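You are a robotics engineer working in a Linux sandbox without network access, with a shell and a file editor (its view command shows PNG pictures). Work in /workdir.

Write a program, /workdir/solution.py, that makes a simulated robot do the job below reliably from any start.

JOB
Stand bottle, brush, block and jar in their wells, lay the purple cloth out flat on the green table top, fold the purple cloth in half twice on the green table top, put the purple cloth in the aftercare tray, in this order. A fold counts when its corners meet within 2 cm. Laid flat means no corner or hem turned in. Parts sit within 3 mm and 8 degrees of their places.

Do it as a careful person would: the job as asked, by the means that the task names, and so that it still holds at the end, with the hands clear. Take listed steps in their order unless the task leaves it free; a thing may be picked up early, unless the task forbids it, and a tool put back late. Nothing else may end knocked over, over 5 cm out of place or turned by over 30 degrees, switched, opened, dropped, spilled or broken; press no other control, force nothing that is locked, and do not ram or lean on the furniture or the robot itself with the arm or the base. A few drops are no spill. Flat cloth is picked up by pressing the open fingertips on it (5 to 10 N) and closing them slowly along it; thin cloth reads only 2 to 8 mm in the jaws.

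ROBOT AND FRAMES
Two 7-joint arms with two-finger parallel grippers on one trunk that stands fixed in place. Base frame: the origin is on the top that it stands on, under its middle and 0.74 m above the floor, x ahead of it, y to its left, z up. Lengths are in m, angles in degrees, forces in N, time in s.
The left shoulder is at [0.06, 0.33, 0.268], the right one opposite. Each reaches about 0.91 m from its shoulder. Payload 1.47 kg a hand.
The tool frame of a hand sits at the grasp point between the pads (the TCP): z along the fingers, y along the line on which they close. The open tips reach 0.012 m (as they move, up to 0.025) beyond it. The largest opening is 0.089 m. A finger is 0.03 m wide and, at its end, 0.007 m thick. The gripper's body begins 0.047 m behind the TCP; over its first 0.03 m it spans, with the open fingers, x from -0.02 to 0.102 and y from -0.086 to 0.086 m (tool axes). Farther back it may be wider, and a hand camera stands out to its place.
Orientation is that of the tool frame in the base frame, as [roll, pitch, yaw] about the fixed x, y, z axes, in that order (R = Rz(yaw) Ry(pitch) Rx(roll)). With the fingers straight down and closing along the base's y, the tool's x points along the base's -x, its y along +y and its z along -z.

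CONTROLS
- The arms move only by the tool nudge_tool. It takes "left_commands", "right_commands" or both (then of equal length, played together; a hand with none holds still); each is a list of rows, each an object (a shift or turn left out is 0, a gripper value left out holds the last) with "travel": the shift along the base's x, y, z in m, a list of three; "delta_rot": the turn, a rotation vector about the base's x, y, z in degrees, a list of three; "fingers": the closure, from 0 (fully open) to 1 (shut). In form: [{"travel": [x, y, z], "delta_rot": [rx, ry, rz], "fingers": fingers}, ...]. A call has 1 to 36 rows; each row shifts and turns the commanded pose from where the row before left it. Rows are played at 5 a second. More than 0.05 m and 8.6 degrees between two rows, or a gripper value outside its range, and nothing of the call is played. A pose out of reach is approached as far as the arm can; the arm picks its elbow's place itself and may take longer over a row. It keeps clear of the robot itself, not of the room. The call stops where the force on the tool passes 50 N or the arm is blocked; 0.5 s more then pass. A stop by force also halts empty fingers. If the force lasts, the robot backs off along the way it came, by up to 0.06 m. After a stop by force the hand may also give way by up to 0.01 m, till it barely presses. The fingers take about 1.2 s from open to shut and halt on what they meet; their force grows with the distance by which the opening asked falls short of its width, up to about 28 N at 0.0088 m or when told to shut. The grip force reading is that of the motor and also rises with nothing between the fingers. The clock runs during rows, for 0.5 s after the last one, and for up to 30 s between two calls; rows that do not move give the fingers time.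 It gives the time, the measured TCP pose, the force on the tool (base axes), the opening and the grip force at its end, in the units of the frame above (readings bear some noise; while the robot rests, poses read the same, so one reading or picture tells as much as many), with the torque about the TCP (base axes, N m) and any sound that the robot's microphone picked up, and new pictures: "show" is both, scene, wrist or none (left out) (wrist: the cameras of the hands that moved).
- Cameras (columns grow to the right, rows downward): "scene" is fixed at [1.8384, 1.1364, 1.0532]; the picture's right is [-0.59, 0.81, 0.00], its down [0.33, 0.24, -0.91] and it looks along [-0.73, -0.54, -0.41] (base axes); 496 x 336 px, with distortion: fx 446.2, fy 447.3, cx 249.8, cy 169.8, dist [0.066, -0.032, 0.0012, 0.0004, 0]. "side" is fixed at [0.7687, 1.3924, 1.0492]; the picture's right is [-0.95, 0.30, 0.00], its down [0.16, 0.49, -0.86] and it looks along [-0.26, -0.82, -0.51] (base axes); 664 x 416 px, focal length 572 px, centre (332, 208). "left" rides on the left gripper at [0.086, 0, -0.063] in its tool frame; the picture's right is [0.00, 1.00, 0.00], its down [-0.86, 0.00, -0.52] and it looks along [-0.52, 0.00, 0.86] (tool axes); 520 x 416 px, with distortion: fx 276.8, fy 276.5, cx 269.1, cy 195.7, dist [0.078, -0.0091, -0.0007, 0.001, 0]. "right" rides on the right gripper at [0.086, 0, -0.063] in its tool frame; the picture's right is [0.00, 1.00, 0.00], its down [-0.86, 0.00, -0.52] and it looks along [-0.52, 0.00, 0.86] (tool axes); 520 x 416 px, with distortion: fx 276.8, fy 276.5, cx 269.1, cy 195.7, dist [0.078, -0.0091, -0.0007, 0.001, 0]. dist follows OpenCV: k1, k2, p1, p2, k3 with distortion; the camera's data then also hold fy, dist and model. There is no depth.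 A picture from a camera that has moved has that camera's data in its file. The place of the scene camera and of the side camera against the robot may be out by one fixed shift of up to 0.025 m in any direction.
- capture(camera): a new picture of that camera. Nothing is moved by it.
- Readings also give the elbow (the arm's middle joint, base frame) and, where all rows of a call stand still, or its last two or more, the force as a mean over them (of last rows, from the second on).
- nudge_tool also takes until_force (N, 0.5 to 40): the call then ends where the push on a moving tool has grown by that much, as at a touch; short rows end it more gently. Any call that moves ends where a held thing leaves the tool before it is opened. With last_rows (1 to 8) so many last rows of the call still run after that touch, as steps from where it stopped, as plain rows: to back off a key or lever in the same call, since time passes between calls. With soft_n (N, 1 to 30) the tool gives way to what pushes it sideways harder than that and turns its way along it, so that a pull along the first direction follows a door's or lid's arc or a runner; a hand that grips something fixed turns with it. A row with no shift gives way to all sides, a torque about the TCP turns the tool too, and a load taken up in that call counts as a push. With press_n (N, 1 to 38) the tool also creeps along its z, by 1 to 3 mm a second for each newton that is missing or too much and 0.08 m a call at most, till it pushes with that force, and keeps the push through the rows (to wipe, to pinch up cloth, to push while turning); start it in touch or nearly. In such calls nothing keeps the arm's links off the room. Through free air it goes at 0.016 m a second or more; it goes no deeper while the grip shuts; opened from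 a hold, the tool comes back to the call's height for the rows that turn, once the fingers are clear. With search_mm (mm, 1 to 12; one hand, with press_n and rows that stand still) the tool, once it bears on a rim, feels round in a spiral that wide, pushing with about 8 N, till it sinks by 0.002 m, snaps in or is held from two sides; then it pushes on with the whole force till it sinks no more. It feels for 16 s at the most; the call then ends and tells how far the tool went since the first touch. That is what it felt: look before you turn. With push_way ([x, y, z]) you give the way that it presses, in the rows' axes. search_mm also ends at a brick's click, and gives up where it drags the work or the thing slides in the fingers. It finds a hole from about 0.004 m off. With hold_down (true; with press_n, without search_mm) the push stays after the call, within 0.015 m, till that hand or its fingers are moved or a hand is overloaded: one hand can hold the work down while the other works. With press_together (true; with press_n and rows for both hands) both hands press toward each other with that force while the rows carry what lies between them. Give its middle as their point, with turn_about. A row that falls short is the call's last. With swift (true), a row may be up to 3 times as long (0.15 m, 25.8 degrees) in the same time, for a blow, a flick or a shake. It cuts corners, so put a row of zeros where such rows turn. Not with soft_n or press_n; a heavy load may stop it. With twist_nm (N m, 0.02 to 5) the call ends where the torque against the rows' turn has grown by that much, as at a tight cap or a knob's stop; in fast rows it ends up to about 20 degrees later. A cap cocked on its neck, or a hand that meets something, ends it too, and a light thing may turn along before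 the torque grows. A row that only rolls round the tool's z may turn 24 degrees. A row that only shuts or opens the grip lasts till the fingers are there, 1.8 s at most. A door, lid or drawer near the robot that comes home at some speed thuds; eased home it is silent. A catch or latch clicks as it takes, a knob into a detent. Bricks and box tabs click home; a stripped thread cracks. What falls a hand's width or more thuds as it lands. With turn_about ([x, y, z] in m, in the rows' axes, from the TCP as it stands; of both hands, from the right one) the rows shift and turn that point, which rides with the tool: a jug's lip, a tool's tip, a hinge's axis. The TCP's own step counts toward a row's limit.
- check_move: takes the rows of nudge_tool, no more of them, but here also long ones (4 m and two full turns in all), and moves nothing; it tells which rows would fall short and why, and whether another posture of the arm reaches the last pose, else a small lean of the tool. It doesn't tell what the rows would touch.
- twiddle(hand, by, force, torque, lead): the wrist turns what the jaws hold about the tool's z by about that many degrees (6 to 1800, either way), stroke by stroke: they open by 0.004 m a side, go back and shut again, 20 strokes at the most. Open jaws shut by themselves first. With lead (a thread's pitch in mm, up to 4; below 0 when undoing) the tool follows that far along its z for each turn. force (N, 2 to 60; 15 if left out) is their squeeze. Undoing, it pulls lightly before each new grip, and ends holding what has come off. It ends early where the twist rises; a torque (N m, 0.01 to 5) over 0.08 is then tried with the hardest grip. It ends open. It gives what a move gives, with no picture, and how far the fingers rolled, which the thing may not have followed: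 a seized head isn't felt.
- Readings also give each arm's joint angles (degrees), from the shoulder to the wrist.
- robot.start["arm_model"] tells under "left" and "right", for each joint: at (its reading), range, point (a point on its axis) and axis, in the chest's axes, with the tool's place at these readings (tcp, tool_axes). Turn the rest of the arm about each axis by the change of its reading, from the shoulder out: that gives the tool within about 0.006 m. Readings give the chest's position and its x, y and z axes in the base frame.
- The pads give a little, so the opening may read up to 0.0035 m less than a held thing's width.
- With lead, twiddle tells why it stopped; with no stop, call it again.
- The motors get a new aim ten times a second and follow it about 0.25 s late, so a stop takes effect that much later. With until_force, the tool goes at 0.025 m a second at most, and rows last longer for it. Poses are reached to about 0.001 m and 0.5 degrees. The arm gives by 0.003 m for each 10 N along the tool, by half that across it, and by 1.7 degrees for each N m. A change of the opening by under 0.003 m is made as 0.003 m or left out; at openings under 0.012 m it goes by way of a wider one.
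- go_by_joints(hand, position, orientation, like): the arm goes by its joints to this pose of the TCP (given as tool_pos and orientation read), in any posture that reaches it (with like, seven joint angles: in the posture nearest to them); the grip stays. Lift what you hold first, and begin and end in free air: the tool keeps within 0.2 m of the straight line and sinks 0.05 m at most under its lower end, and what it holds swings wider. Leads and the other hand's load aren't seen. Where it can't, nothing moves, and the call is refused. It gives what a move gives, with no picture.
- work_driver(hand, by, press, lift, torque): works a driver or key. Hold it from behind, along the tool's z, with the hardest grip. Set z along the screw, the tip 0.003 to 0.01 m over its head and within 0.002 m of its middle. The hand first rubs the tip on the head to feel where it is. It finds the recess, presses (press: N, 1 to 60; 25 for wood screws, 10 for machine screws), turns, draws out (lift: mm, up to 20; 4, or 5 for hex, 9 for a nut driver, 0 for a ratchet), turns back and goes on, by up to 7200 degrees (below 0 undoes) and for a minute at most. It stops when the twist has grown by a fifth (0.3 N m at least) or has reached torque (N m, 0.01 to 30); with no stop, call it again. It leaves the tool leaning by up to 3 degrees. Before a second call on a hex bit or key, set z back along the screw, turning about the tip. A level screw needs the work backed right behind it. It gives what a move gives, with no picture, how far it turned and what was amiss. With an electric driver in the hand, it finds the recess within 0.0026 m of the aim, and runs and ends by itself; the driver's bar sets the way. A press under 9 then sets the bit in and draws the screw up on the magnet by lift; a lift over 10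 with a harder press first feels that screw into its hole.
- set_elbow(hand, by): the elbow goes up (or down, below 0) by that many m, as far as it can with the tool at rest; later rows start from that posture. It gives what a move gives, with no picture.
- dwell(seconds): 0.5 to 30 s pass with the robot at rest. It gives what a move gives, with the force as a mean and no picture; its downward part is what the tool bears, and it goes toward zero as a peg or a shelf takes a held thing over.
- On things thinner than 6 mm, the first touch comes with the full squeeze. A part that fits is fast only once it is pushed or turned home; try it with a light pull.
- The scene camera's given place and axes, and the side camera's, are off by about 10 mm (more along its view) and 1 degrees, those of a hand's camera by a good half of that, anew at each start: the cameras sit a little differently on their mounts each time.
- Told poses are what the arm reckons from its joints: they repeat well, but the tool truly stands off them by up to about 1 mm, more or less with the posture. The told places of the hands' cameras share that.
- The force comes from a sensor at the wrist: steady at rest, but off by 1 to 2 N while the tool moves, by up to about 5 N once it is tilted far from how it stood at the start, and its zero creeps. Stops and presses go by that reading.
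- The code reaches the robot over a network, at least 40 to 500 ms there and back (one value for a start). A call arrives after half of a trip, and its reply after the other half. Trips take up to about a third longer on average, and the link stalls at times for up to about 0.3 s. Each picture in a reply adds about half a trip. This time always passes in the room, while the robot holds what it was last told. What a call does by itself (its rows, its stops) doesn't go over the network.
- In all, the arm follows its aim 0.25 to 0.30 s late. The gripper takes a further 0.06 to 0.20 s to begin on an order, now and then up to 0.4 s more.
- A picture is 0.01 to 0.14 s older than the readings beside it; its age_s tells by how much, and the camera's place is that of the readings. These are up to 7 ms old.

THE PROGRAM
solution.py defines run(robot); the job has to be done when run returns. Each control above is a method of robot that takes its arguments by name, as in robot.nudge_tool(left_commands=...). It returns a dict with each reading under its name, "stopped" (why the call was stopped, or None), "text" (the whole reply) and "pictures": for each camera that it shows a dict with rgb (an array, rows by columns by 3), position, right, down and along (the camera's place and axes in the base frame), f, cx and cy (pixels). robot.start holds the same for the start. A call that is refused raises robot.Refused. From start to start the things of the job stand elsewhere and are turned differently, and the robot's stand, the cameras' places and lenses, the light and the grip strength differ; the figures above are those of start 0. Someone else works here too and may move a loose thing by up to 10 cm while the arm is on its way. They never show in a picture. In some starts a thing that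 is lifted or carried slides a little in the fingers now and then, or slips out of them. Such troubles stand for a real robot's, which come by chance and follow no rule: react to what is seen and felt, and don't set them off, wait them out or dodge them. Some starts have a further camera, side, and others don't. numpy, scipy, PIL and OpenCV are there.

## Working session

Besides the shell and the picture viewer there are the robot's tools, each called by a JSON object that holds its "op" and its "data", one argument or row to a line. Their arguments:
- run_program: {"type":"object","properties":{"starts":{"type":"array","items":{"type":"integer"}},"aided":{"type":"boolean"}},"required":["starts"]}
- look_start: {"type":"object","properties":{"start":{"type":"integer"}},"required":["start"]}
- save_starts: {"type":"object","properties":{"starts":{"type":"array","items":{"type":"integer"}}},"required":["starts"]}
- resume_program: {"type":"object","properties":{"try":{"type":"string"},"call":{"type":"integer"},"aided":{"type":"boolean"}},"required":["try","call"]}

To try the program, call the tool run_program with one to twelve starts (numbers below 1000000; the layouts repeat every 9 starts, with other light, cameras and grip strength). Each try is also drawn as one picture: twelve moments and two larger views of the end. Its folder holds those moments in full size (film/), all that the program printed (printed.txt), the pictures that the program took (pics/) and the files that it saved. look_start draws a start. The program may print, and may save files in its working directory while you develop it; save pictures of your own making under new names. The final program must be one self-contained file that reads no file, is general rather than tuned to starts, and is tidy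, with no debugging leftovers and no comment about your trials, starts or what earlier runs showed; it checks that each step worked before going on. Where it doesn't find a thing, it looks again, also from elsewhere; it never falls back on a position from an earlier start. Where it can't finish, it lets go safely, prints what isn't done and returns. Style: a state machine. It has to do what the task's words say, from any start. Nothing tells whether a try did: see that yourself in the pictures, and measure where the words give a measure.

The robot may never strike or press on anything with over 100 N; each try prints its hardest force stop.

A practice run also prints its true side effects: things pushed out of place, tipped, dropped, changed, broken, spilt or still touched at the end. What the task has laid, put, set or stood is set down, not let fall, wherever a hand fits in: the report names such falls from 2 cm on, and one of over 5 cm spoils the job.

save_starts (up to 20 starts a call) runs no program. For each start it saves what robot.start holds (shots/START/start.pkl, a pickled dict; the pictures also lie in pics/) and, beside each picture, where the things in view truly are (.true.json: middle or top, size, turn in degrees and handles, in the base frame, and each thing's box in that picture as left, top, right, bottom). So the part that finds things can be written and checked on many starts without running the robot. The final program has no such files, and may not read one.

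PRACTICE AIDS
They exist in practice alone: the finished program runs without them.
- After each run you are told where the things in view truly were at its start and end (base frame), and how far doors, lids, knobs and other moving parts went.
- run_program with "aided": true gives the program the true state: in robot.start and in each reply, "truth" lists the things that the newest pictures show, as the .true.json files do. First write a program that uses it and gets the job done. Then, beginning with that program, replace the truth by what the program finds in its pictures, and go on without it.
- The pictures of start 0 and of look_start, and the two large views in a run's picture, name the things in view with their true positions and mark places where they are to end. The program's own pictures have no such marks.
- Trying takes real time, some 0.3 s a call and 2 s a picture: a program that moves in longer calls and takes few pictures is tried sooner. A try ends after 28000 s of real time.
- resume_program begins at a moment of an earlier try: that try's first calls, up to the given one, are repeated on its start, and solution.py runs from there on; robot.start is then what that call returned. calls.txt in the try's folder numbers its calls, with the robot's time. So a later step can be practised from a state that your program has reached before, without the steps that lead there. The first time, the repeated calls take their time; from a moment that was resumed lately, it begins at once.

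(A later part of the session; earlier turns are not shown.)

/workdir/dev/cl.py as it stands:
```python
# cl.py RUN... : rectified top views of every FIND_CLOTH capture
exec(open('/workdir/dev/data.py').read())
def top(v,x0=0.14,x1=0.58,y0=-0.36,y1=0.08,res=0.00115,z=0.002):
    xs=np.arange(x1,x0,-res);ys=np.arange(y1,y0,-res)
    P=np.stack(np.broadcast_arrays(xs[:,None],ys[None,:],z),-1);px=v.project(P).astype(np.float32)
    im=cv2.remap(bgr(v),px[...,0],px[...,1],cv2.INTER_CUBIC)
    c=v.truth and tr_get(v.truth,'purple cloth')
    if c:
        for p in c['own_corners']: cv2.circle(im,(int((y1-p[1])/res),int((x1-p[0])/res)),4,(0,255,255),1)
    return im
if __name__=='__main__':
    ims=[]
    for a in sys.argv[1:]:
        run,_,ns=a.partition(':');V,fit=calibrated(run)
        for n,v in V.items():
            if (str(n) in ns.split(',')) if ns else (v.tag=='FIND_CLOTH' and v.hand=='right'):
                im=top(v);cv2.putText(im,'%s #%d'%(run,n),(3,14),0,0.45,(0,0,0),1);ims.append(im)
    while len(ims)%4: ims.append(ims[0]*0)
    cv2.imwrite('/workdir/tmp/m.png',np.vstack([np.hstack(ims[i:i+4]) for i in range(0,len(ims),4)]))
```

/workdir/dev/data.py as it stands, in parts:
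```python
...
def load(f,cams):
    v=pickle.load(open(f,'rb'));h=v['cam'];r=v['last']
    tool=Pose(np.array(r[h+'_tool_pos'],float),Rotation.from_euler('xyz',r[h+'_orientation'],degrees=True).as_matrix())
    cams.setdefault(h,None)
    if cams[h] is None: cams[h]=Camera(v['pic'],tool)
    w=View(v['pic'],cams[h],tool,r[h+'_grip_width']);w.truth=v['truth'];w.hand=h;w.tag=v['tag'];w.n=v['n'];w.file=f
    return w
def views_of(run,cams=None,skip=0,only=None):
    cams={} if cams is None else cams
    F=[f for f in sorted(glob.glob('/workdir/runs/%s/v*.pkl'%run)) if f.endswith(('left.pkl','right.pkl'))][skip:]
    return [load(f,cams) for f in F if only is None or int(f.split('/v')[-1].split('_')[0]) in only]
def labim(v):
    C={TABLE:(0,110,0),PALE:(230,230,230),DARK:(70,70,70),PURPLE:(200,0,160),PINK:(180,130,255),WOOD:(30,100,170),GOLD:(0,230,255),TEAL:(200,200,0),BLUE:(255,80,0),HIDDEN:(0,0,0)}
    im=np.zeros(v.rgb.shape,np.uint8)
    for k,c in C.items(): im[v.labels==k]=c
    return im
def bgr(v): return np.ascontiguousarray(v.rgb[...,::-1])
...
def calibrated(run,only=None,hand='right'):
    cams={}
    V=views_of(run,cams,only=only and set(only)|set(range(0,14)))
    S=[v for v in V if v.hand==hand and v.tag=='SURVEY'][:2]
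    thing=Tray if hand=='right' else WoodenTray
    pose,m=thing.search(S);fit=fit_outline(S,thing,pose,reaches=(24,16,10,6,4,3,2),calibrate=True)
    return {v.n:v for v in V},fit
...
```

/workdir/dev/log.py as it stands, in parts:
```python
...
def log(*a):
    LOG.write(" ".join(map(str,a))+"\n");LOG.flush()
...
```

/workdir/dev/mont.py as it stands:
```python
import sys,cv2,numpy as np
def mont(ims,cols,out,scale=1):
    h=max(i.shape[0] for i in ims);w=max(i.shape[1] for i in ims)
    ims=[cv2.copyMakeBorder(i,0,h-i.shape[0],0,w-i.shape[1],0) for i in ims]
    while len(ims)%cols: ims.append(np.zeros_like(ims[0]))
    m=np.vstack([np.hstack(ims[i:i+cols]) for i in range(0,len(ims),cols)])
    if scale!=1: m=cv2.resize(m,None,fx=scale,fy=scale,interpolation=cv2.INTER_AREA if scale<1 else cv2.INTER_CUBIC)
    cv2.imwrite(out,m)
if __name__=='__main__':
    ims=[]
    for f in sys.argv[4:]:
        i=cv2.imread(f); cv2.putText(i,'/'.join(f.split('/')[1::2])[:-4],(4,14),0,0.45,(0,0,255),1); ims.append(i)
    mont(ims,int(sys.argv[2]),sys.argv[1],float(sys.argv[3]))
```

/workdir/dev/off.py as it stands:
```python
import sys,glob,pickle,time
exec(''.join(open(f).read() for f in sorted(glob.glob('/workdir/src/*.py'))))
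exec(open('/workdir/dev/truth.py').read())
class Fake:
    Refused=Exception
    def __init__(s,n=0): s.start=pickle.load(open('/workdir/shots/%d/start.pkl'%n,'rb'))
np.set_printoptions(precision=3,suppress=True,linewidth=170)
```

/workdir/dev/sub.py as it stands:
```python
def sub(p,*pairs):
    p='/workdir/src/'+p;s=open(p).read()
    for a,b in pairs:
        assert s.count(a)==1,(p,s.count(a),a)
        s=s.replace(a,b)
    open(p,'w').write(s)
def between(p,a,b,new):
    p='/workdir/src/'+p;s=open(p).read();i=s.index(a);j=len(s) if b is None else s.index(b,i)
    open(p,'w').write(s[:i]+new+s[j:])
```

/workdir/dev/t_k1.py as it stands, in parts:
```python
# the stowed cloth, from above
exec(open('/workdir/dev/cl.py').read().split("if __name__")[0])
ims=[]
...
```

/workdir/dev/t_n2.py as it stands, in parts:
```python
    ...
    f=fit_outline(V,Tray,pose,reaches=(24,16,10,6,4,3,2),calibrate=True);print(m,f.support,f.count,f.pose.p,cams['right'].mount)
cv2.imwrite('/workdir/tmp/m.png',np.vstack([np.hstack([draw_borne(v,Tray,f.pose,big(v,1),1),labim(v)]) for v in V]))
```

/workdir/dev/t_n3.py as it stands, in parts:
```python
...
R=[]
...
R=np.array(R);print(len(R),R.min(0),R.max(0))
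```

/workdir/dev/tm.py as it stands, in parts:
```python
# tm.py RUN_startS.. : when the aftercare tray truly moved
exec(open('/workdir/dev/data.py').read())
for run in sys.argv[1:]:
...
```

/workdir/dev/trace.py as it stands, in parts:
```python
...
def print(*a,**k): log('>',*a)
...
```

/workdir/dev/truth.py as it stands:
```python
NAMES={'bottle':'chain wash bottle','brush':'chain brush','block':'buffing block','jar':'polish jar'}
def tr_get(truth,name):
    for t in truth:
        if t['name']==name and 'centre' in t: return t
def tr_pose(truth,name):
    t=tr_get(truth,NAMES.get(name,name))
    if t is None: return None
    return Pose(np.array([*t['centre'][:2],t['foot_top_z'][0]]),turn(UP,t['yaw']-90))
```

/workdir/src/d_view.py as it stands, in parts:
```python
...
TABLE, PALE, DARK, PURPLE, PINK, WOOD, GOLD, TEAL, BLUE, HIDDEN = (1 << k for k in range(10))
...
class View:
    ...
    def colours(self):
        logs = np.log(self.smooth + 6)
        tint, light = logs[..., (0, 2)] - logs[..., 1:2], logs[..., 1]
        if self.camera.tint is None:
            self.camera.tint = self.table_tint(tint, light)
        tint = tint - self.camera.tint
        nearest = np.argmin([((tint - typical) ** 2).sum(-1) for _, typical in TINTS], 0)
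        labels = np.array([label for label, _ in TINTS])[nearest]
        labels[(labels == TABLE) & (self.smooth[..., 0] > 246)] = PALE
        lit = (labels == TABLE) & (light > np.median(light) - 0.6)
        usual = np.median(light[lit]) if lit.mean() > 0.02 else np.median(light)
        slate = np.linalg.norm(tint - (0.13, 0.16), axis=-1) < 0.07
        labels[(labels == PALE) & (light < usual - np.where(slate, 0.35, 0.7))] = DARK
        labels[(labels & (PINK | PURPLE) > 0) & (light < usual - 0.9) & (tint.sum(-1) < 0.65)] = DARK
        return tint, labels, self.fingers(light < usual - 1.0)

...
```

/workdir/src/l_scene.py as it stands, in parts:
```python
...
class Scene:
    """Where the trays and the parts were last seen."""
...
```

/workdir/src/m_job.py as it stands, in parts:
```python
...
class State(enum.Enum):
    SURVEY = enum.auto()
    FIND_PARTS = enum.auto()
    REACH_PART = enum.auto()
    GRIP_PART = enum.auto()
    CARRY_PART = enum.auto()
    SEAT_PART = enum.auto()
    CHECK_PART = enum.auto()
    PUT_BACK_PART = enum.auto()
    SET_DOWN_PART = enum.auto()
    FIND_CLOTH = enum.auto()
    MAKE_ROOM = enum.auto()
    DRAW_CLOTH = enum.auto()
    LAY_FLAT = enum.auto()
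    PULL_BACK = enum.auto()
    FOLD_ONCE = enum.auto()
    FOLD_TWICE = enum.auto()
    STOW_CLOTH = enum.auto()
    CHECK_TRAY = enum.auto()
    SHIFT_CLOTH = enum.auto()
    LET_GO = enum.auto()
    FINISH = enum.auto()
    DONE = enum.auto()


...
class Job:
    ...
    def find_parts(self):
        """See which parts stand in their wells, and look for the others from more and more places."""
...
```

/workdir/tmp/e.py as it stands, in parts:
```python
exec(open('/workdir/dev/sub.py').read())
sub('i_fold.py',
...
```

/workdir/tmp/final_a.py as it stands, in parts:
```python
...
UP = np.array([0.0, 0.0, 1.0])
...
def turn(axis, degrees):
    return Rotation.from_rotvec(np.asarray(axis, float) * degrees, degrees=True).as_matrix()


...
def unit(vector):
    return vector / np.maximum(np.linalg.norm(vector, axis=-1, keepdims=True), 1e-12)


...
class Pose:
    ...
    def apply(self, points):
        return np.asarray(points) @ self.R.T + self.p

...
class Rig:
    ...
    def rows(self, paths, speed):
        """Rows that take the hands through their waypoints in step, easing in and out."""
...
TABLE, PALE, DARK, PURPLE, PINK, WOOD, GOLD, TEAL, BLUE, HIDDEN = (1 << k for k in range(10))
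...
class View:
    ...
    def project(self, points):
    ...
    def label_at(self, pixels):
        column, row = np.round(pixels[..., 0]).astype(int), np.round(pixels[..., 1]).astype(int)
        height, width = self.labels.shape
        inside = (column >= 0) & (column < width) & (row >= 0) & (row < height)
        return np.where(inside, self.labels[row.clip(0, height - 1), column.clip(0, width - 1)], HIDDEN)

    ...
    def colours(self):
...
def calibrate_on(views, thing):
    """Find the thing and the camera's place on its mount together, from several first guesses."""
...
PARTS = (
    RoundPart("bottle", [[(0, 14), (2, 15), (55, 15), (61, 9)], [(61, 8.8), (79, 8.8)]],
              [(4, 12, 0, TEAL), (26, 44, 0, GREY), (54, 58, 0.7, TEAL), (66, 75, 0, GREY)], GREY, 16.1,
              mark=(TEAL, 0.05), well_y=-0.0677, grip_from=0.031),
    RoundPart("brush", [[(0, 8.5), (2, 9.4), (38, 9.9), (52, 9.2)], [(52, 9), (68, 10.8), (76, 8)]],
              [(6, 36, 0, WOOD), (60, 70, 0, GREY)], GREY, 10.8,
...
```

```bash
cd /workdir && grep -E "^STATE|^> (found|sits|FIND)" runs/099_start110/log.txt | cut -c1-170 | head -60; python3 - <<'E'
exec(open('dev/data.py').read())
V=views_of('099_start110');ims=[]
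S=[v for v in V if v.hand=='right' and v.tag in('SURVEY','FIND_PARTS')][:4]
for v in S:
    a=bgr(v).copy();cv2.putText(a,'#%d'%v.n,(3,14),0,0.5,(0,255,255),1);ims.append(np.vstack([a,labim(v)]))
cv2.imwrite('tmp/m.png',cv2.resize(np.hstack(ims),None,fx=0.75,fy=0.75,interpolation=cv2.INTER_AREA));print(S[0].camera.tint)
E
```

```text
STATE SURVEY 0.0 n 0
> sits bottle 0.25 0.08 [-0.0001 -0.0006 -0.0017]
> sits brush 0.35 0.41 [ 0.0001  0.0012 -0.0004]
> sits block 0.03 0.15 [ 0.0031 -0.0003 -0.0024]
> sits jar 0.68 0.2 [ 0.0009 -0.0001 -0.0152]
> found bottle 1.4751277152638105 (array([ 0.3593, -0.1603,  0.0395]), array([0., 0., 1.]))
> found block 0.0 None
> found jar 1.676286147502398 (array([ 0.4418, -0.1129,  0.021 ]), array([0., 0., 1.]))
> found brush 1.727288893778732 (array([ 0.2598, -0.1762,  0.038 ]), array([0., 0., 1.]))
STATE FIND_PARTS 17.8 n 10
> sits bottle 0.55 0.16 [0.0004 0.0003 0.0006]
> sits brush 0.5 0.53 [ 0.0002  0.0011 -0.002 ]
> sits block 0.28 0.15 [-0.0035 -0.0034  0.0025]
> sits jar 0.5 0.16 [-0.0012  0.0024  0.0035]
> found bottle 1.5347703348471726 (array([ 0.3596, -0.1609,  0.0395]), array([0., 0., 1.]))
> found block 0.0 None
> found jar 1.4795649148065135 (array([ 0.4412, -0.113 ,  0.021 ]), array([0., 0., 1.]))
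> found brush 1.7965685897267076 (array([ 0.2599, -0.176 ,  0.038 ]), array([0., 0., 1.]))
> found bottle 1.552388002864605 (array([ 0.3595, -0.1607,  0.0395]), array([0., 0., 1.]))
> found block 0.0 None
> found jar 1.5934342635026004 (array([ 0.4416, -0.1127,  0.021 ]), array([0., 0., 1.]))
> found brush 1.7483442033946608 (array([ 0.2601, -0.1761,  0.038 ]), array([0., 0., 1.]))
> found bottle 1.5354808568431122 (array([ 0.3596, -0.1607,  0.0395]), array([0., 0., 1.]))
> found block 0.0 None
> found jar 1.5473112351261227 (array([ 0.4415, -0.1123,  0.021 ]), array([0., 0., 1.]))
> found brush 1.813992639518787 (array([ 0.26  , -0.1761,  0.038 ]), array([0., 0., 1.]))
> found bottle 1.5658680069809066 (array([ 0.3596, -0.1605,  0.0395]), array([0., 0., 1.]))
> found block 0.0 None
> found jar 1.6182224212317184 (array([ 0.4416, -0.1125,  0.021 ]), array([0., 0., 1.]))
> found brush 1.8334765318156965 (array([ 0.2599, -0.176 ,  0.038 ]), array([0., 0., 1.]))
STATE REACH_PART 41.5 n 20
> found bottle 1.8040431784290063 (array([ 0.3598, -0.1597,  0.0395]), array([0., 0., 1.]))
STATE GRIP_PART 56.1 n 25
STATE CARRY_PART 64.4 n 29
STATE SEAT_PART 70.1 n 31
STATE CHECK_PART 78.1 n 36
> sits bottle 0.91 0.86 [0.0007 0.0017 0.0008]
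STATE REACH_PART 78.1 n 37
> found brush 1.9645155107274124 (array([ 0.259 , -0.1751,  0.038 ]), array([0., 0., 1.]))
STATE GRIP_PART 90.5 n 43
STATE CARRY_PART 99.0 n 47
STATE SEAT_PART 104.0 n 49
STATE CHECK_PART 130.8 n 55
> sits brush 0.86 0.9 [0.0003 0.0001 0.0003]
STATE FIND_PARTS 130.8 n 56
> sits bottle 0.96 0.65 [0.002  0.0012 0.0022]
> sits brush 0.9 0.9 [ 0.0003 -0.0004 -0.0002]
> sits block 0.39 0.15 [ 0.0019 -0.0008 -0.0031]
> sits jar 0.38 0.12 [-0.0001  0.0003 -0.0035]
> found block 0.0 None
> found jar 1.5770095013509238 (array([ 0.441 , -0.1124,  0.021 ]), array([0., 0., 1.]))
> found block 0.0 None
> found jar 1.693308154831123 (array([ 0.4413, -0.1124,  0.021 ]), array([0., 0., 1.]))
> found block 0.0 None
> found jar 1.6416672766652964 (array([ 0.4415, -0.1121,  0.021 ]), array([0., 0., 1.]))
> found block 0.0 None
> found jar 1.6248471261251454 (array([ 0.4414, -0.1122,  0.021 ]), array([0., 0., 1.]))
> FIND_PARTS: the block is not to be seen
STATE LET_GO 164.4 n 75
STATE FIND_PARTS 164.4 n 75
[-0.089 -0.144]
```

View /workdir/tmp/m.png

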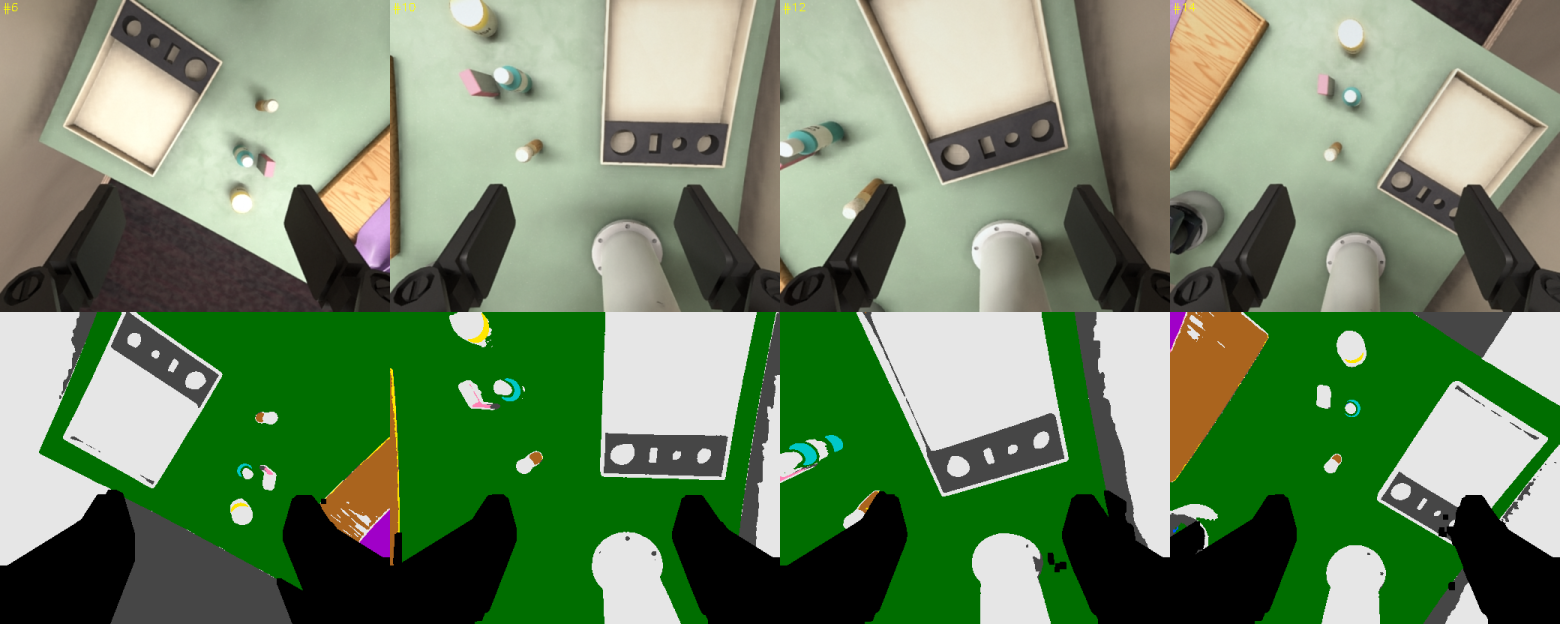

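```bash
cd /workdir && cat dev/off.py; cat > dev/tints.py <<'E'
# tints of known surfaces in the survey pictures of all aided full runs
exec(open('/workdir/dev/data.py').read())
import re
out={}
for r in sorted(glob.glob('/workdir/runs/0[6-9]*/log.txt')+glob.glob('/workdir/runs/1*/log.txt')):
    run=r.split('/')[-2];st=int(run.split('start')[1])
    if st in out or not open(r).readline().startswith('STATE SURVEY'): continue
    try: V,fit=calibrated(run,only=range(14))
    except Exception as e: continue
    d={}
    for v in V.values():
        if v.tag!='SURVEY' or not v.truth: continue
        things=[(p,tr_pose(v.truth,p.name)) for p in PARTS]+[(Tray,tr_pose(v.truth,'aftercare tray')),(WoodenTray,tr_pose(v.truth,'wooden tray'))]
        for th,pose in things:
            if pose is None or (v.hand=='left')!=(th is WoodenTray) and th is not WoodenTray: continue
            sk=th.skin;P=pose.apply(sk.points);N=sk.normals@pose.R.T;px=v.project(P)
            ok=(np.sum(N*unit(v.pose.p-P),1)>0.35)&(v.label_at(px)!=HIDDEN)
            for c,n,(x,y) in zip(sk.colours[ok],N[ok],px[ok].round().astype(int)):
                d.setdefault((v.hand,getattr(th,'name',None) or th.__name__,int(c),bool(n[2]>0.9)),[]).append([*v.tint[y,x],*v.smooth[y,x]])
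        m=v.labels==PURPLE
        if m.sum()>500: d.setdefault((v.hand,'cloth',PURPLE,True),[]).append([*np.median(v.tint[m],0),*np.median(v.smooth[m],0)])
        d[v.hand,'table']=[[*v.camera.tint,*np.median(v.smooth[v.labels==TABLE],0)]]
    out[st]={k:np.median(x,0) for k,x in d.items()};out[st]['run']=run
pickle.dump(out,open('/workdir/tmp/tints.pkl','wb'))
E
timeout 570 python3 dev/tints.py; python3 - <<'E'
import pickle,numpy as np
np.set_printoptions(precision=2,suppress=True,linewidth=200)
o=pickle.load(open('/workdir/tmp/tints.pkl','rb'));print(len(o))
K=sorted({k for d in o.values() for k in d if k!='run'},key=str)
for k in K:
    a=np.array([d[k] for d in o.values() if k in d])
    if len(a)>20: print(k,len(a),'R/G',np.percentile(a[:,0],[0,5,50,95,100]),'B/G',np.percentile(a[:,1],[0,5,50,95,100]),'110:',o[110].get(k))
E
```

```text
import sys,glob,pickle,time
exec(''.join(open(f).read() for f in sorted(glob.glob('/workdir/src/*.py'))))
exec(open('/workdir/dev/truth.py').read())
class Fake:
    Refused=Exception
    def __init__(s,n=0): s.start=pickle.load(open('/workdir/shots/%d/start.pkl'%n,'rb'))
np.set_printoptions(precision=3,suppress=True,linewidth=170)
92
('left', 'WoodenTray', 1, True) 92 R/G [0.   0.   0.01 0.23 0.36] B/G [-0.    0.    0.01  0.02  0.04] 110: [  0.14  -0.   185.14 172.04 159.23]
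('left', 'WoodenTray', 32, True) 92 R/G [0.35 0.36 0.38 0.39 0.39] B/G [-0.25 -0.24 -0.22  0.48  0.49] 110: [  0.36  -0.22 230.36 167.87 124.12]
('left', 'cloth', 8, True) 92 R/G [0.35 0.36 0.37 0.38 0.39] B/G [0.47 0.47 0.49 0.5  0.51] 110: [  0.36   0.48 183.85 136.06 189.36]
('left', 'table') 92 R/G [-0.2  -0.16 -0.11 -0.07 -0.03] B/G [-0.19 -0.17 -0.13 -0.07 -0.04] 110: [ -0.07  -0.15 199.17 214.97 182.96]
('right', 'Tray', 1, True) 92 R/G [-0.02 -0.01 -0.01  0.    0.01] B/G [-0.03 -0.02 -0.01 -0.   -0.  ] 110: [ -0.01  -0.01 153.72 169.84 145.22]
('right', 'Tray', 2, True) 92 R/G [0.15 0.16 0.18 0.18 0.18] B/G [0.   0.01 0.02 0.02 0.02] 110: [  0.16   0.02 220.74 205.73 181.4 ]
('right', 'Tray', 4, True) 92 R/G [0.12 0.13 0.14 0.14 0.15] B/G [0.07 0.13 0.16 0.16 0.17] 110: [ 0.14  0.16 71.74 67.33 67.96]
('right', 'WoodenTray', 1, True) 89 R/G [-0.02 -0.02 -0.    0.01  0.32] B/G [-0.32 -0.01  0.    0.01  0.03] 110: [ -0.    -0.   150.26 165.32 142.35]
('right', 'WoodenTray', 32, True) 85 R/G [0.2  0.27 0.36 0.39 0.43] B/G [-0.34 -0.26 -0.23 -0.18  0.11] 110: [  0.34  -0.23 244.26 186.29 129.23]
('right', 'block', 16, True) 92 R/G [0.23 0.32 0.48 0.53 0.56] B/G [0.11 0.19 0.21 0.22 0.23] 110: [  0.3    0.2  246.25 197.92 211.35]
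('right', 'block', 7, False) 28 R/G [0.06 0.06 0.08 0.1  0.11] B/G [-0.05 -0.04 -0.03  0.    0.  ] 110: [  0.07  -0.01 111.67 113.58  96.98]
('right', 'bottle', 128, False) 92 R/G [-0.39 -0.35 -0.26 -0.14  0.01] B/G [0.01 0.02 0.05 0.07 0.07] 110: [ -0.2    0.06 109.66 155.44 143.62]
('right', 'bottle', 6, False) 65 R/G [-0.41  0.01  0.07  0.11  0.15] B/G [-0.04 -0.01  0.02  0.05  0.1 ] 110: None
('right', 'bottle', 6, True) 92 R/G [-0.02  0.07  0.12  0.15  0.19] B/G [0.04 0.07 0.1  0.15 0.18] 110: [  0.08   0.15 246.55 250.14 250.57]
('right', 'brush', 32, False) 58 R/G [0.   0.28 0.32 0.35 0.42] B/G [-0.36 -0.35 -0.32 -0.27  0.01] 110: None
('right', 'brush', 6, False) 68 R/G [0.02 0.14 0.16 0.18 0.26] B/G [-0.14 -0.1  -0.06 -0.03 -0.01] 110: [  0.15  -0.03 183.96 171.88 144.09]
('right', 'brush', 6, True) 92 R/G [0.01 0.08 0.14 0.16 0.2 ] B/G [-0.    0.03  0.05  0.11  0.15] 110: [  0.08   0.1  248.63 251.43 240.91]
('right', 'cloth', 8, True) 60 R/G [0.31 0.32 0.32 0.36 0.37] B/G [0.35 0.39 0.43 0.46 0.49] 110: [  0.32   0.43 218.51 172.43 230.73]
('right', 'jar', 7, False) 89 R/G [0.06 0.08 0.11 0.14 0.15] B/G [-0.16 -0.13 -0.08 -0.06 -0.04] 110: [  0.11  -0.09 134.4  131.67 100.1 ]
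('right', 'jar', 96, False) 92 R/G [0.09 0.14 0.18 0.2  0.23] B/G [-0.41 -0.36 -0.27 -0.13  0.01] 110: [  0.18  -0.32 197.36 177.83 114.18]
('right', 'jar', 98, True) 92 R/G [0.06 0.08 0.12 0.3  0.36] B/G [-0.5  -0.44  0.07  0.15  0.16] 110: [  0.09   0.14 254.41 254.38 253.66]
('right', 'table') 92 R/G [-0.23 -0.16 -0.1  -0.06 -0.02] B/G [-0.19 -0.17 -0.12 -0.07 -0.04] 110: [ -0.09  -0.14 177.09 194.7  168.22]
```

```bash
cd /workdir && cat > dev/fp.py <<'E'
# fp.py TAG : find the parts in the survey pictures of every recorded start
exec(open('/workdir/dev/data.py').read())
import builtins,multiprocessing as mp
o=pickle.load(open('/workdir/tmp/tints.pkl','rb'))
def one(st):
    global print
    M={}
    def print(*a):
        if a[0]=='found': M[a[1]]=a[2]
    V,fit=calibrated(o[st]['run'],only=range(14))
    S=[v for v in V.values() if v.hand=='right' and v.tag=='SURVEY'][:2];T=S[-1].truth
    sc=Scene();sc.tray=fit.pose;sc.board=tr_pose(T,'wooden tray') or tr_pose(S[0].truth,'wooden tray') or Pose(np.array([.3,.2,0]),turn(UP,0))
    sc.find_parts(S);E={}
    for p in PARTS:
        t=tr_pose(T,p.name) or tr_pose(S[0].truth,p.name)
        E[p.name]=(M.get(p.name,0),np.linalg.norm(sc.loose[p].p-t.p)*1e3 if p in sc.loose and t else -1)
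    return st,E
if __name__=='__main__':
    R=dict(mp.Pool(2).map(one,sorted(o)));pickle.dump(R,open('/workdir/tmp/fp_%s.pkl'%sys.argv[1],'wb'))
    for p in PARTS:
        a=np.array([R[s][p.name] for s in R]);S=np.array(list(R))
        print(p.name,'merit',np.percentile(a[:,0],[0,2,5,10,50]),'missed',S[a[:,0]==0],'err>3',[(s,round(e)) for s,e in zip(S.tolist(),a[:,1]) if e>3])
E
OMP_NUM_THREADS=1 timeout 280 python3 dev/fp.py old; python3 - <<'E'
exec(open('/workdir/dev/sub.py').read())
sub('d_view.py',('''        lit = (labels == TABLE)''','''        glared = (tint > (0.22, 0.14)).all(-1) & (tint[..., 1] < 0.28) & (logs[..., 0] > light + 0.1)
        labels[(labels == PALE) & glared] = PINK
        lit = (labels == TABLE)'''))
E
OMP_NUM_THREADS=1 timeout 280 python3 dev/fp.py new
```

```text
bottle merit [0.    0.951 1.199 1.308 1.5  ] missed [ 97 106] err>3 [(21, 34), (62, 11), (78, 11)]
brush merit [0.    0.    0.    0.    1.707] missed [  2   4  44  49  54  56  62  65  67  71  76  94 112] err>3 [(21, 42), (78, 13), (95, 38)]
block merit [0.    0.    0.    0.    1.583] missed [ 41  44  49  50  54  59  62  71  73  77  86 110 113] err>3 [(21, 22), (65, 6), (78, 6), (87, 6), (94, 3), (114, 5)]
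jar merit [1.302 1.35  1.393 1.544 1.68 ] missed [] err>3 [(21, 22), (34, 33), (43, 32), (44, 5), (50, 8), (62, 10), (65, 4), (70, 8), (73, 53), (78, 13), (87, 3), (106, 9)]
bottle merit [0.    0.951 1.199 1.28  1.5  ] missed [ 97 106] err>3 [(21, 32), (62, 11), (78, 11)]
brush merit [0.    0.    0.    0.    1.707] missed [  2   4  44  49  56  62  65  67  71  76  94 112] err>3 [(21, 22), (54, 44), (78, 13), (95, 38)]
block merit [0.    0.    0.    0.115 1.606] missed [ 41  44  50  54  59  62  71  77  86 113] err>3 [(21, 14), (65, 6), (73, 3), (78, 6), (87, 6), (94, 3), (114, 5)]
jar merit [1.302 1.35  1.386 1.544 1.68 ] missed [] err>3 [(21, 22), (34, 33), (43, 32), (44, 5), (50, 5), (62, 10), (65, 4), (70, 8), (73, 53), (78, 13), (87, 3), (106, 9)]
```

```bash
cd /workdir && python3 - <<'E'
exec(open('dev/data.py').read())
o=pickle.load(open('tmp/tints.pkl','rb'));rows=[]
for st in (41,44,50,54,59,62,71,77,86,113,110):
    V=views_of(o[st]['run'],only=set(range(14)));S=[v for v in V if v.hand=='right' and v.tag=='SURVEY'][:2];col=[]
    t=tr_pose(S[1].truth,'block') or tr_pose(S[0].truth,'block')
    for v in S:
        c=v.project(t.p+0.03*UP)
        for im in (bgr(v),labim(v)): col.append(cv2.resize(cv2.getRectSubPix(im,(70,70),tuple(map(float,c))),None,fx=2,fy=2,interpolation=cv2.INTER_NEAREST))
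    cv2.putText(col[0],str(st),(3,14),0,0.5,(0,0,255),1);rows.append(np.vstack(col))
cv2.imwrite('tmp/m.png',np.hstack(rows))
E
```

```text
Traceback (most recent call last):
  File "<stdin>", line 5, in <module>
IndexError: list index out of range
```

View /workdir/tmp/m.png

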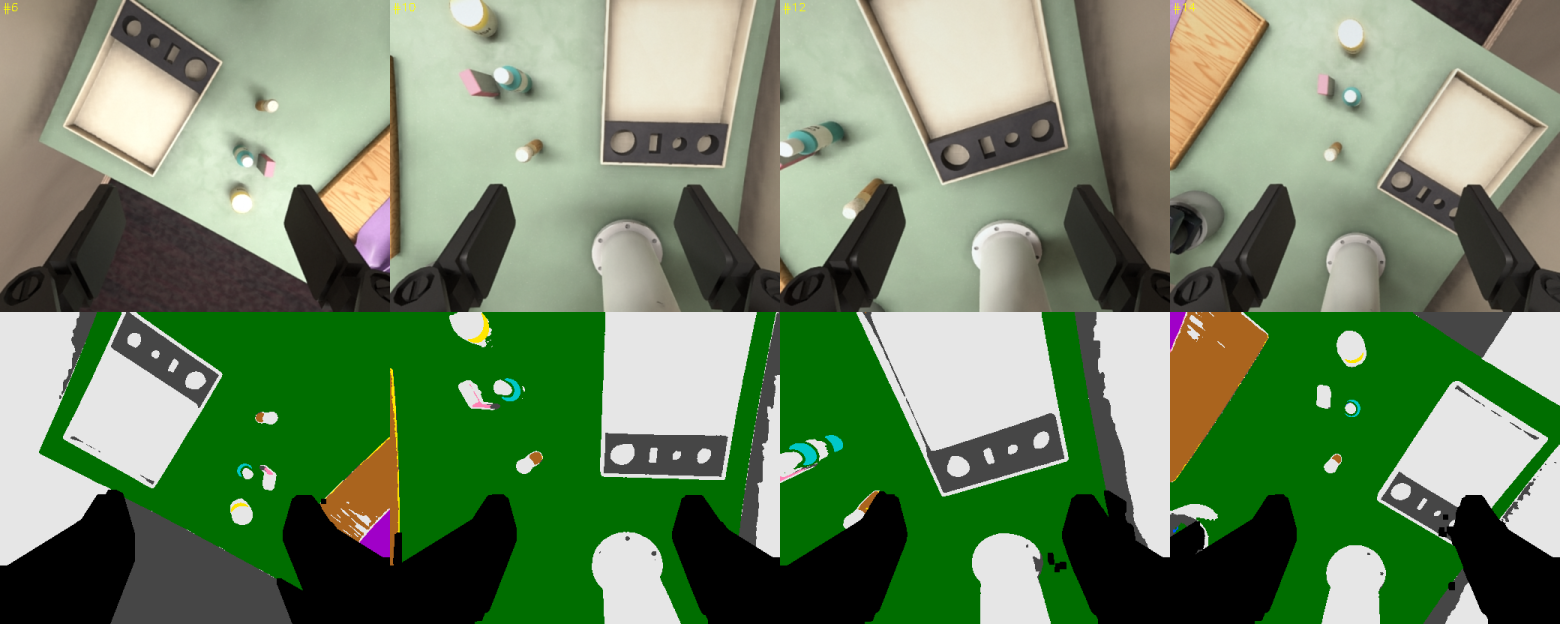

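```bash
cd /workdir && python3 - <<'E'
s=open('dev/fp.py').read()
s=s.replace("""    V,fit=calibrated(o[st]['run'],only=range(14))
    S=[v for v in V.values() if v.hand=='right' and v.tag=='SURVEY'][:2];T=S[-1].truth
    sc=Scene();sc.tray=fit.pose;""","""    V=views_of(o[st]['run'],only=set(range(24)))
    S=[v for v in V if v.hand=='right' and v.tag=='SURVEY'][:2];T=S[-1].truth
    sc=Scene();sc.tray=calibrate_on(S,Tray)
    if sc.tray is None: return st,{p.name:(0,-1) for p in PARTS}
    """)
open('dev/fp.py','w').write(s)
E
OMP_NUM_THREADS=1 timeout 500 python3 dev/fp.py new; cat > dev/crop.py <<'E'
exec(open('/workdir/dev/data.py').read())
o=pickle.load(open('/workdir/tmp/tints.pkl','rb'));rows=[];R=pickle.load(open('/workdir/tmp/fp_new.pkl','rb'))
for name in NAMES:
  for st in [s for s in R if R[s][name][0]<1.25 or R[s][name][1]>4][:6]:
    V=views_of(o[st]['run'],only=set(range(24)));S=[v for v in V if v.hand=='right' and v.tag=='SURVEY'][:2];col=[]
    t=tr_pose(S[1].truth,name) or tr_pose(S[0].truth,name)
    if t is None: continue
    for v in S:
        c=v.project(t.p+0.03*UP)
        for im in (bgr(v),labim(v)): col.append(cv2.resize(cv2.getRectSubPix(im,(70,70),tuple(map(float,c))),None,fx=1.5,fy=1.5,interpolation=cv2.INTER_NEAREST))
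    cv2.putText(col[0],'%s %d'%(name,st),(3,14),0,0.45,(0,0,255),1);rows.append(np.vstack(col))
cv2.imwrite('/workdir/tmp/m.png',np.hstack(rows))
E
python3 dev/crop.py
```

```text
bottle merit [0.    1.19  1.294 1.379 1.506] missed [106] err>3 [(21, 32)]
brush merit [1.534 1.558 1.584 1.62  1.718] missed [] err>3 [(21, 22)]
block merit [0.    0.    0.    0.    1.608] missed [ 41  44  50  54  59  62  71  77  86  87 113] err>3 [(21, 14)]
jar merit [1.302 1.35  1.386 1.566 1.705] missed [] err>3 [(21, 22), (34, 33), (43, 32), (50, 5), (70, 8), (106, 9)]
```

View /workdir/tmp/m.png

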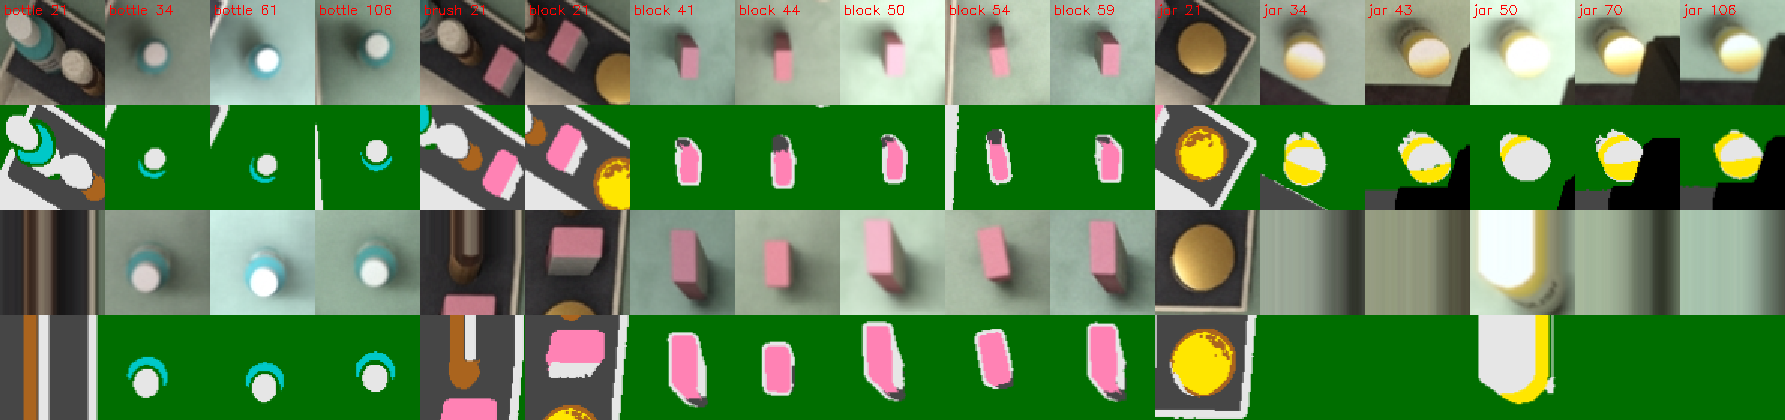

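```bash
cd /workdir && sed -n '/STATE FOLD_ONCE/,$p' runs/099_start104/log.txt | grep -E "^STATE [^F]|STATE FO|STOP stopped in row [0-9]+ \([a-z]+ hand\): the (held|arm)|pinched|TRUE|hems|^> LAY" | cut -c1-260 | head -40; python3 - <<'E'
exec(open('dev/cl.py').read().split("if __name__")[0])
ims=[]
for run,lo in (('099_start104',140),('099_start116',195)):
    V,fit=calibrated(run);L=[v for n,v in V.items() if n>lo and v.tag in('FIND_CLOTH','CHECK_TRAY') and v.hand=='right']
    for v in L[:8] if '104' in run else L[-4:]:
        im=top(v,res=0.0014) if v.tag=='FIND_CLOTH' else top(v,0.12,0.56,-0.6,-0.16,0.0014,0.008);cv2.putText(im,'%s #%d'%(run,v.n),(3,14),0,0.45,(0,0,255),1);ims.append(im)
while len(ims)%4: ims.append(ims[0]*0)
cv2.imwrite('tmp/m.png',np.vstack([np.hstack(ims[i:i+4]) for i in range(0,len(ims),4)]))
E
```

```text
STATE FOLD_ONCE 308.7 n 140
> pinched [0.003, 0.0022]
> hems [(np.float64(0.018), [0.536, -0.111], [0.265, -0.122]), (np.float64(0.02), [0.262, 0.017], [0.543, 0.052])]
> TRUE cloth [[265, -125, 1], [539, -114, 1], [567, -40, 5], [299, -119, 1]] dist [274, 314, 35, 79, 240, 279] {'lies_open': 0.56}
STATE LAY_FLAT 371.4 n 165
> hems [(np.float64(0.018), [0.536, -0.111], [0.265, -0.122]), (np.float64(0.02), [0.262, 0.017], [0.543, 0.052])]
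> pinched [0.0022, 0.0011]
  #175 399s nudge  l p[0.3045, 0.0059, 0.3012] F[-0.2, 0.0, 0.2] w0.0022 q[-84, -5, 123, 102, 21, 98, 127] r p[0.3047, -0.2293, 0.3021] F[-0.5, 0.4, 0.8] w0.0000 q[36, -19, -18, 123, 4, 103, -70] STOP stopped in row 26 (right hand): the held thing left the too
> TRUE cloth [[356, -68, 14], [563, 3, -53], [350, -7, 7], [403, 57, 5]] dist [229, 62, 134, 222, 179, 83] {'lies_open': 0.36}
STATE PULL_BACK 417.7 n 185
> hems [(np.float64(0.046), [0.51, -0.096], [0.261, -0.195]), (np.float64(0.055), [0.264, -0.034], [0.51, -0.096])]
> TRUE cloth [[268, -166, 10], [510, -94, 2], [270, -105, 6], [334, -52, 10]] dist [253, 61, 132, 240, 181, 83] {'lies_open': 0.37}
STATE LAY_FLAT 463.7 n 208
> hems [(np.float64(0.046), [0.51, -0.096], [0.261, -0.195]), (np.float64(0.055), [0.264, -0.034], [0.51, -0.096])]
> pinched [0.0, 0.0015]
> LAY_FLAT: the fingers have not caught the cloth
STATE LET_GO 486.9 n 218
> hems [(np.float64(0.049), [0.503, -0.107], [0.248, -0.179]), (np.float64(0.063), [0.269, -0.021], [0.503, -0.107])]
> TRUE cloth [[260, -150, 5], [504, -106, 1], [268, -96, 6], [336, -48, 10]] dist [248, 55, 127, 236, 178, 83] {'lies_open': 0.36}
STATE LAY_FLAT 502.5 n 228
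> hems [(np.float64(0.049), [0.503, -0.107], [0.248, -0.179]), (np.float64(0.063), [0.269, -0.021], [0.503, -0.107])]
> pinched [0.0, 0.0015]
> LAY_FLAT: the fingers have not caught the cloth
STATE LET_GO 523.8 n 236
> hems [(np.float64(0.047), [0.498, -0.123], [0.237, -0.162]), (np.float64(0.063), [0.277, -0.006], [0.498, -0.123])]
> TRUE cloth [[253, -133, 4], [499, -119, 2], [266, -79, 6], [341, -41, 10]] dist [246, 56, 127, 236, 176, 84] {'lies_open': 0.36}
STATE LAY_FLAT 539.3 n 246
> hems [(np.float64(0.047), [0.498, -0.123], [0.237, -0.162]), (np.float64(0.063), [0.277, -0.006], [0.498, -0.123])]
> pinched [0.0, 0.003]
> LAY_FLAT: the fingers have not caught the cloth
STATE LET_GO 560.1 n 254
> hems [(np.float64(0.046), [0.491, -0.13], [0.225, -0.14]), (np.float64(0.067), [0.285, 0.004], [0.491, -0.13])]
> TRUE cloth [[246, -109, 1], [493, -129, 2], [264, -66, 8], [343, -36, 10]] dist [248, 47, 122, 238, 177, 85] {'lies_open': 0.35}
STATE LAY_FLAT 575.8 n 264
> hems [(np.float64(0.046), [0.491, -0.13], [0.225, -0.14]), (np.float64(0.067), [0.285, 0.004], [0.491, -0.13])]
> pinched [0.0, 0.0041]
> LAY_FLAT: the fingers have not caught the cloth
STATE LET_GO 597.0 n 272
> hems [(np.float64(0.043), [0.485, -0.142], [0.219, -0.123]), (np.float64(0.065), [0.292, 0.013], [0.485, -0.142])]
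> TRUE cloth [[243, -98, 4], [487, -142, 2], [261, -57, 5], [346, -32, 10]] dist [248, 45, 122, 241, 179, 89] {'lies_open': 0.35}
```

View /workdir/tmp/m.png

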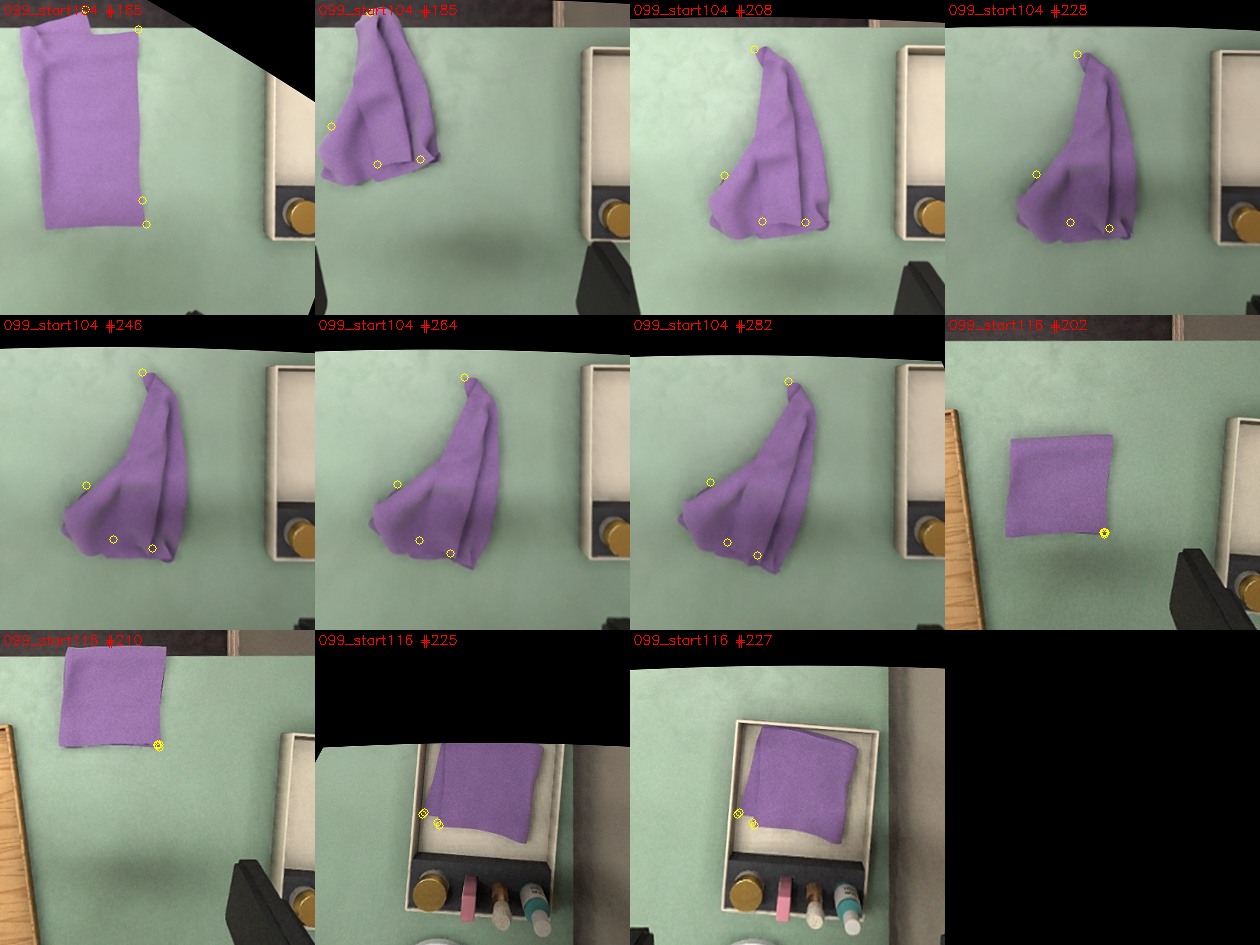

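```bash
cd /workdir && sed -n '/STATE PULL_BACK 2/,/STATE LAY_FLAT 371/p' runs/099_start104/log.txt | grep -vE "go_by|capture|edge" | tail -22 | sed -E 's/ q\[[^]]*\]//g' | cut -c1-230; echo; sed -n '/STATE STOW/,$p' runs/099_start116/log.txt | grep -vE "go_by|capture|sits" | sed -E 's/ q\[[^]]*\]//g' | cut -c1-200;  grep -h "scooped" runs/099*/log.txt runs/090*/log.txt | grep -v , | tr '\n' ' '
```

```text
  #144 318s nudge  r p[0.5135, -0.1089, 0.1754] F[-0.2, 0.0, 0.3] w0.0355  
  #147 323s nudge  l p[0.2622, -0.1107, 0.1752] F[-0.1, 0.2, 0.2] w0.0355  
  #148 325s nudge  l p[0.2623, -0.1108, 0.0375] F[0.0, 0.0, 0.1] w0.0355 r p[0.5132, -0.1093, 0.0376] F[-0.4, 0.1, 0.4] w0.0355  
  #149 327s nudge {'until_force': 4.8999999999999995} l p[0.2627, -0.1109, 0.0265] F[0.2, -0.1, 1.8] w0.0355 STOP stopped in row 5 (left hand): the force on the tool changed by as much as was asked 
  #150 329s nudge {'until_force': 4.8999999999999995} r p[0.5132, -0.1088, 0.0265] F[-0.6, -0.1, 1.9] w0.0355 STOP stopped in row 5 (right hand): the force on the tool changed by as much as was asked 
  #151 330s nudge {'press_n': 7, 'push_way': [0, 0, -1]} l p[0.2627, -0.112, 0.0262] F[-0.2, 1.8, 8.7] w0.0359 r p[0.514, -0.1084, 0.0262] F[-1.4, -0.7, 6.3] w0.0359  
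  #152 348s nudge {'press_n': 7, 'push_way': [0, 0, -1]} l p[0.2632, -0.1123, 0.0262] F[0.5, 0.5, 6.2] w0.0030 r p[0.5139, -0.1083, 0.0265] F[-2.1, -0.3, 6.9] w0.0022  
  #153 349s nudge  l p[0.2627, -0.1109, 0.0287] F[0.5, -0.1, 0.2] w0.0030 r p[0.5132, -0.1094, 0.0285] F[-0.9, 0.5, 0.5] w0.0022  
> pinched [0.003, 0.0022]
  #154 353s nudge  l p[0.2698, -0.2094, 0.1604] F[0.5, 0.1, 0.0] w0.0030 r p[0.5209, -0.2096, 0.1608] F[-0.8, 0.3, 0.4] w0.0022  
  #155 356s nudge {'swift': True} l p[0.2696, 0.0083, 0.0289] F[0.6, 0.1, 0.1] w0.0030 r p[0.5206, 0.0083, 0.0295] F[-1.1, -0.2, 2.7] w0.0022  
  #156 357s nudge  l p[0.2698, 0.0219, 0.0294] F[-0.9, -0.5, 1.7] w0.0296 r p[0.5209, 0.0214, 0.029] F[0.0, 0.0, 3.0] w0.0303  
  #157 359s nudge  l p[0.2699, 0.0415, 0.0786] F[-0.2, 0.3, 0.2] w0.0296 r p[0.5217, 0.0419, 0.0784] F[-0.1, 0.4, 0.3] w0.0300  
STATE FIND_CLOTH 359.1 n 157
  check every row is in reach
  #159 362s nudge  l p[0.2701, 0.0413, 0.1714] F[-0.1, 0.0, 0.1] w0.0296  
  #163 368s nudge  l p[0.3991, 0.2595, 0.2198] F[0.0, 0.0, 0.4] w0.0296  
  #164 371s nudge  r p[0.3494, -0.0836, 0.3009] F[-0.3, -0.1, 0.0] w0.0888  
> cloth [[0.265, -0.1219], [0.5365, -0.1108], [0.5432, 0.0521], [0.2618, 0.0165]] [0.2717 0.163  0.2837 0.1385] 0.552
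> hems [(np.float64(0.018), [0.536, -0.111], [0.265, -0.122]), (np.float64(0.02), [0.262, 0.017], [0.543, 0.052])]
> TRUE cloth [[265, -125, 1], [539, -114, 1], [567, -40, 5], [299, -119, 1]] dist [274, 314, 35, 79, 240, 279] {'lies_open': 0.56}
STATE LAY_FLAT 371.4 n 165

STATE STOW_CLOTH 492.7 n 210
  #211 498s nudge  r p[0.5376, -0.082, 0.1967] F[0.0, 0.5, -0.6] w0.0888  
  #212 500s nudge  r p[0.545, -0.0818, 0.0555] F[0.0, 0.4, -0.4] w0.0888  
  #213 504s nudge  r p[0.522, -0.0818, 0.0043] F[-0.2, 0.5, -0.5] w0.0888  
  #214 506s nudge  r p[0.5104, -0.0818, 0.0443] F[0.0, 0.4, -0.5] w0.0888  
  #215 509s nudge  r p[0.5501, -0.0817, 0.0321] F[0.1, 0.4, 0.5] w0.0045  
> scooped [0.0045]
  #216 517s nudge  r p[0.3441, -0.332, 0.0735] F[-0.3, 0.5, -1.0] w0.0045  
  #217 521s nudge  r p[0.336, -0.448, 0.0445] F[-0.2, 0.6, -0.3] w0.0045  
  #218 523s nudge  r p[0.3349, -0.4555, 0.0442] F[-0.1, 0.5, -0.5] w0.0204  
  #219 526s nudge  r p[0.3353, -0.4557, 0.1449] F[0.0, 0.2, -0.7] w0.0204  
STATE CHECK_TRAY 525.7 n 219
  check every row is in reach
  #221 528s nudge  r p[0.3348, -0.4558, 0.1713] F[-0.1, 0.2, -0.7] w0.0204  
  #224 537s nudge  r p[0.2945, -0.3948, 0.2358] F[-0.2, 0.3, -0.3] w0.0888  
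  #226 539s nudge  r p[0.3698, -0.4009, 0.3193] F[-0.2, 0.2, -0.2] w0.0888  
> cloth [[0.2632, -0.4532], [0.3951, -0.4774], [0.4268, -0.3462], [0.3033, -0.3114]] [0.1342 0.135  0.1283 0.1474] 0.259
> TRUE cloth [[302, -310, 8], [291, -331, 8], [286, -334, 11], [305, -313, 5]] dist [24, 29, 5, 7, 23, 29] {'lies_open': 0.27}
STATE FINISH 539.3 n 227
> The job is done.
> scooped [0.004] > scooped [0.004] > scooped [0.0032] > scooped [0.0046] > scooped [0.0043] > scooped [0.0044] > scooped [0.0116] > scooped [0.004] > scooped [0.0034] > scooped [0.0045] > scooped [0.0042] > scooped [0.0039] > scooped [0.004] > scooped [0.004] > scooped [0.0032] > scooped [0.004] > scooped [0.004] > scooped [0.0043] > scooped [0.0036] > scooped [0.004] > scooped [0.004] > scooped [0.0043] 
```

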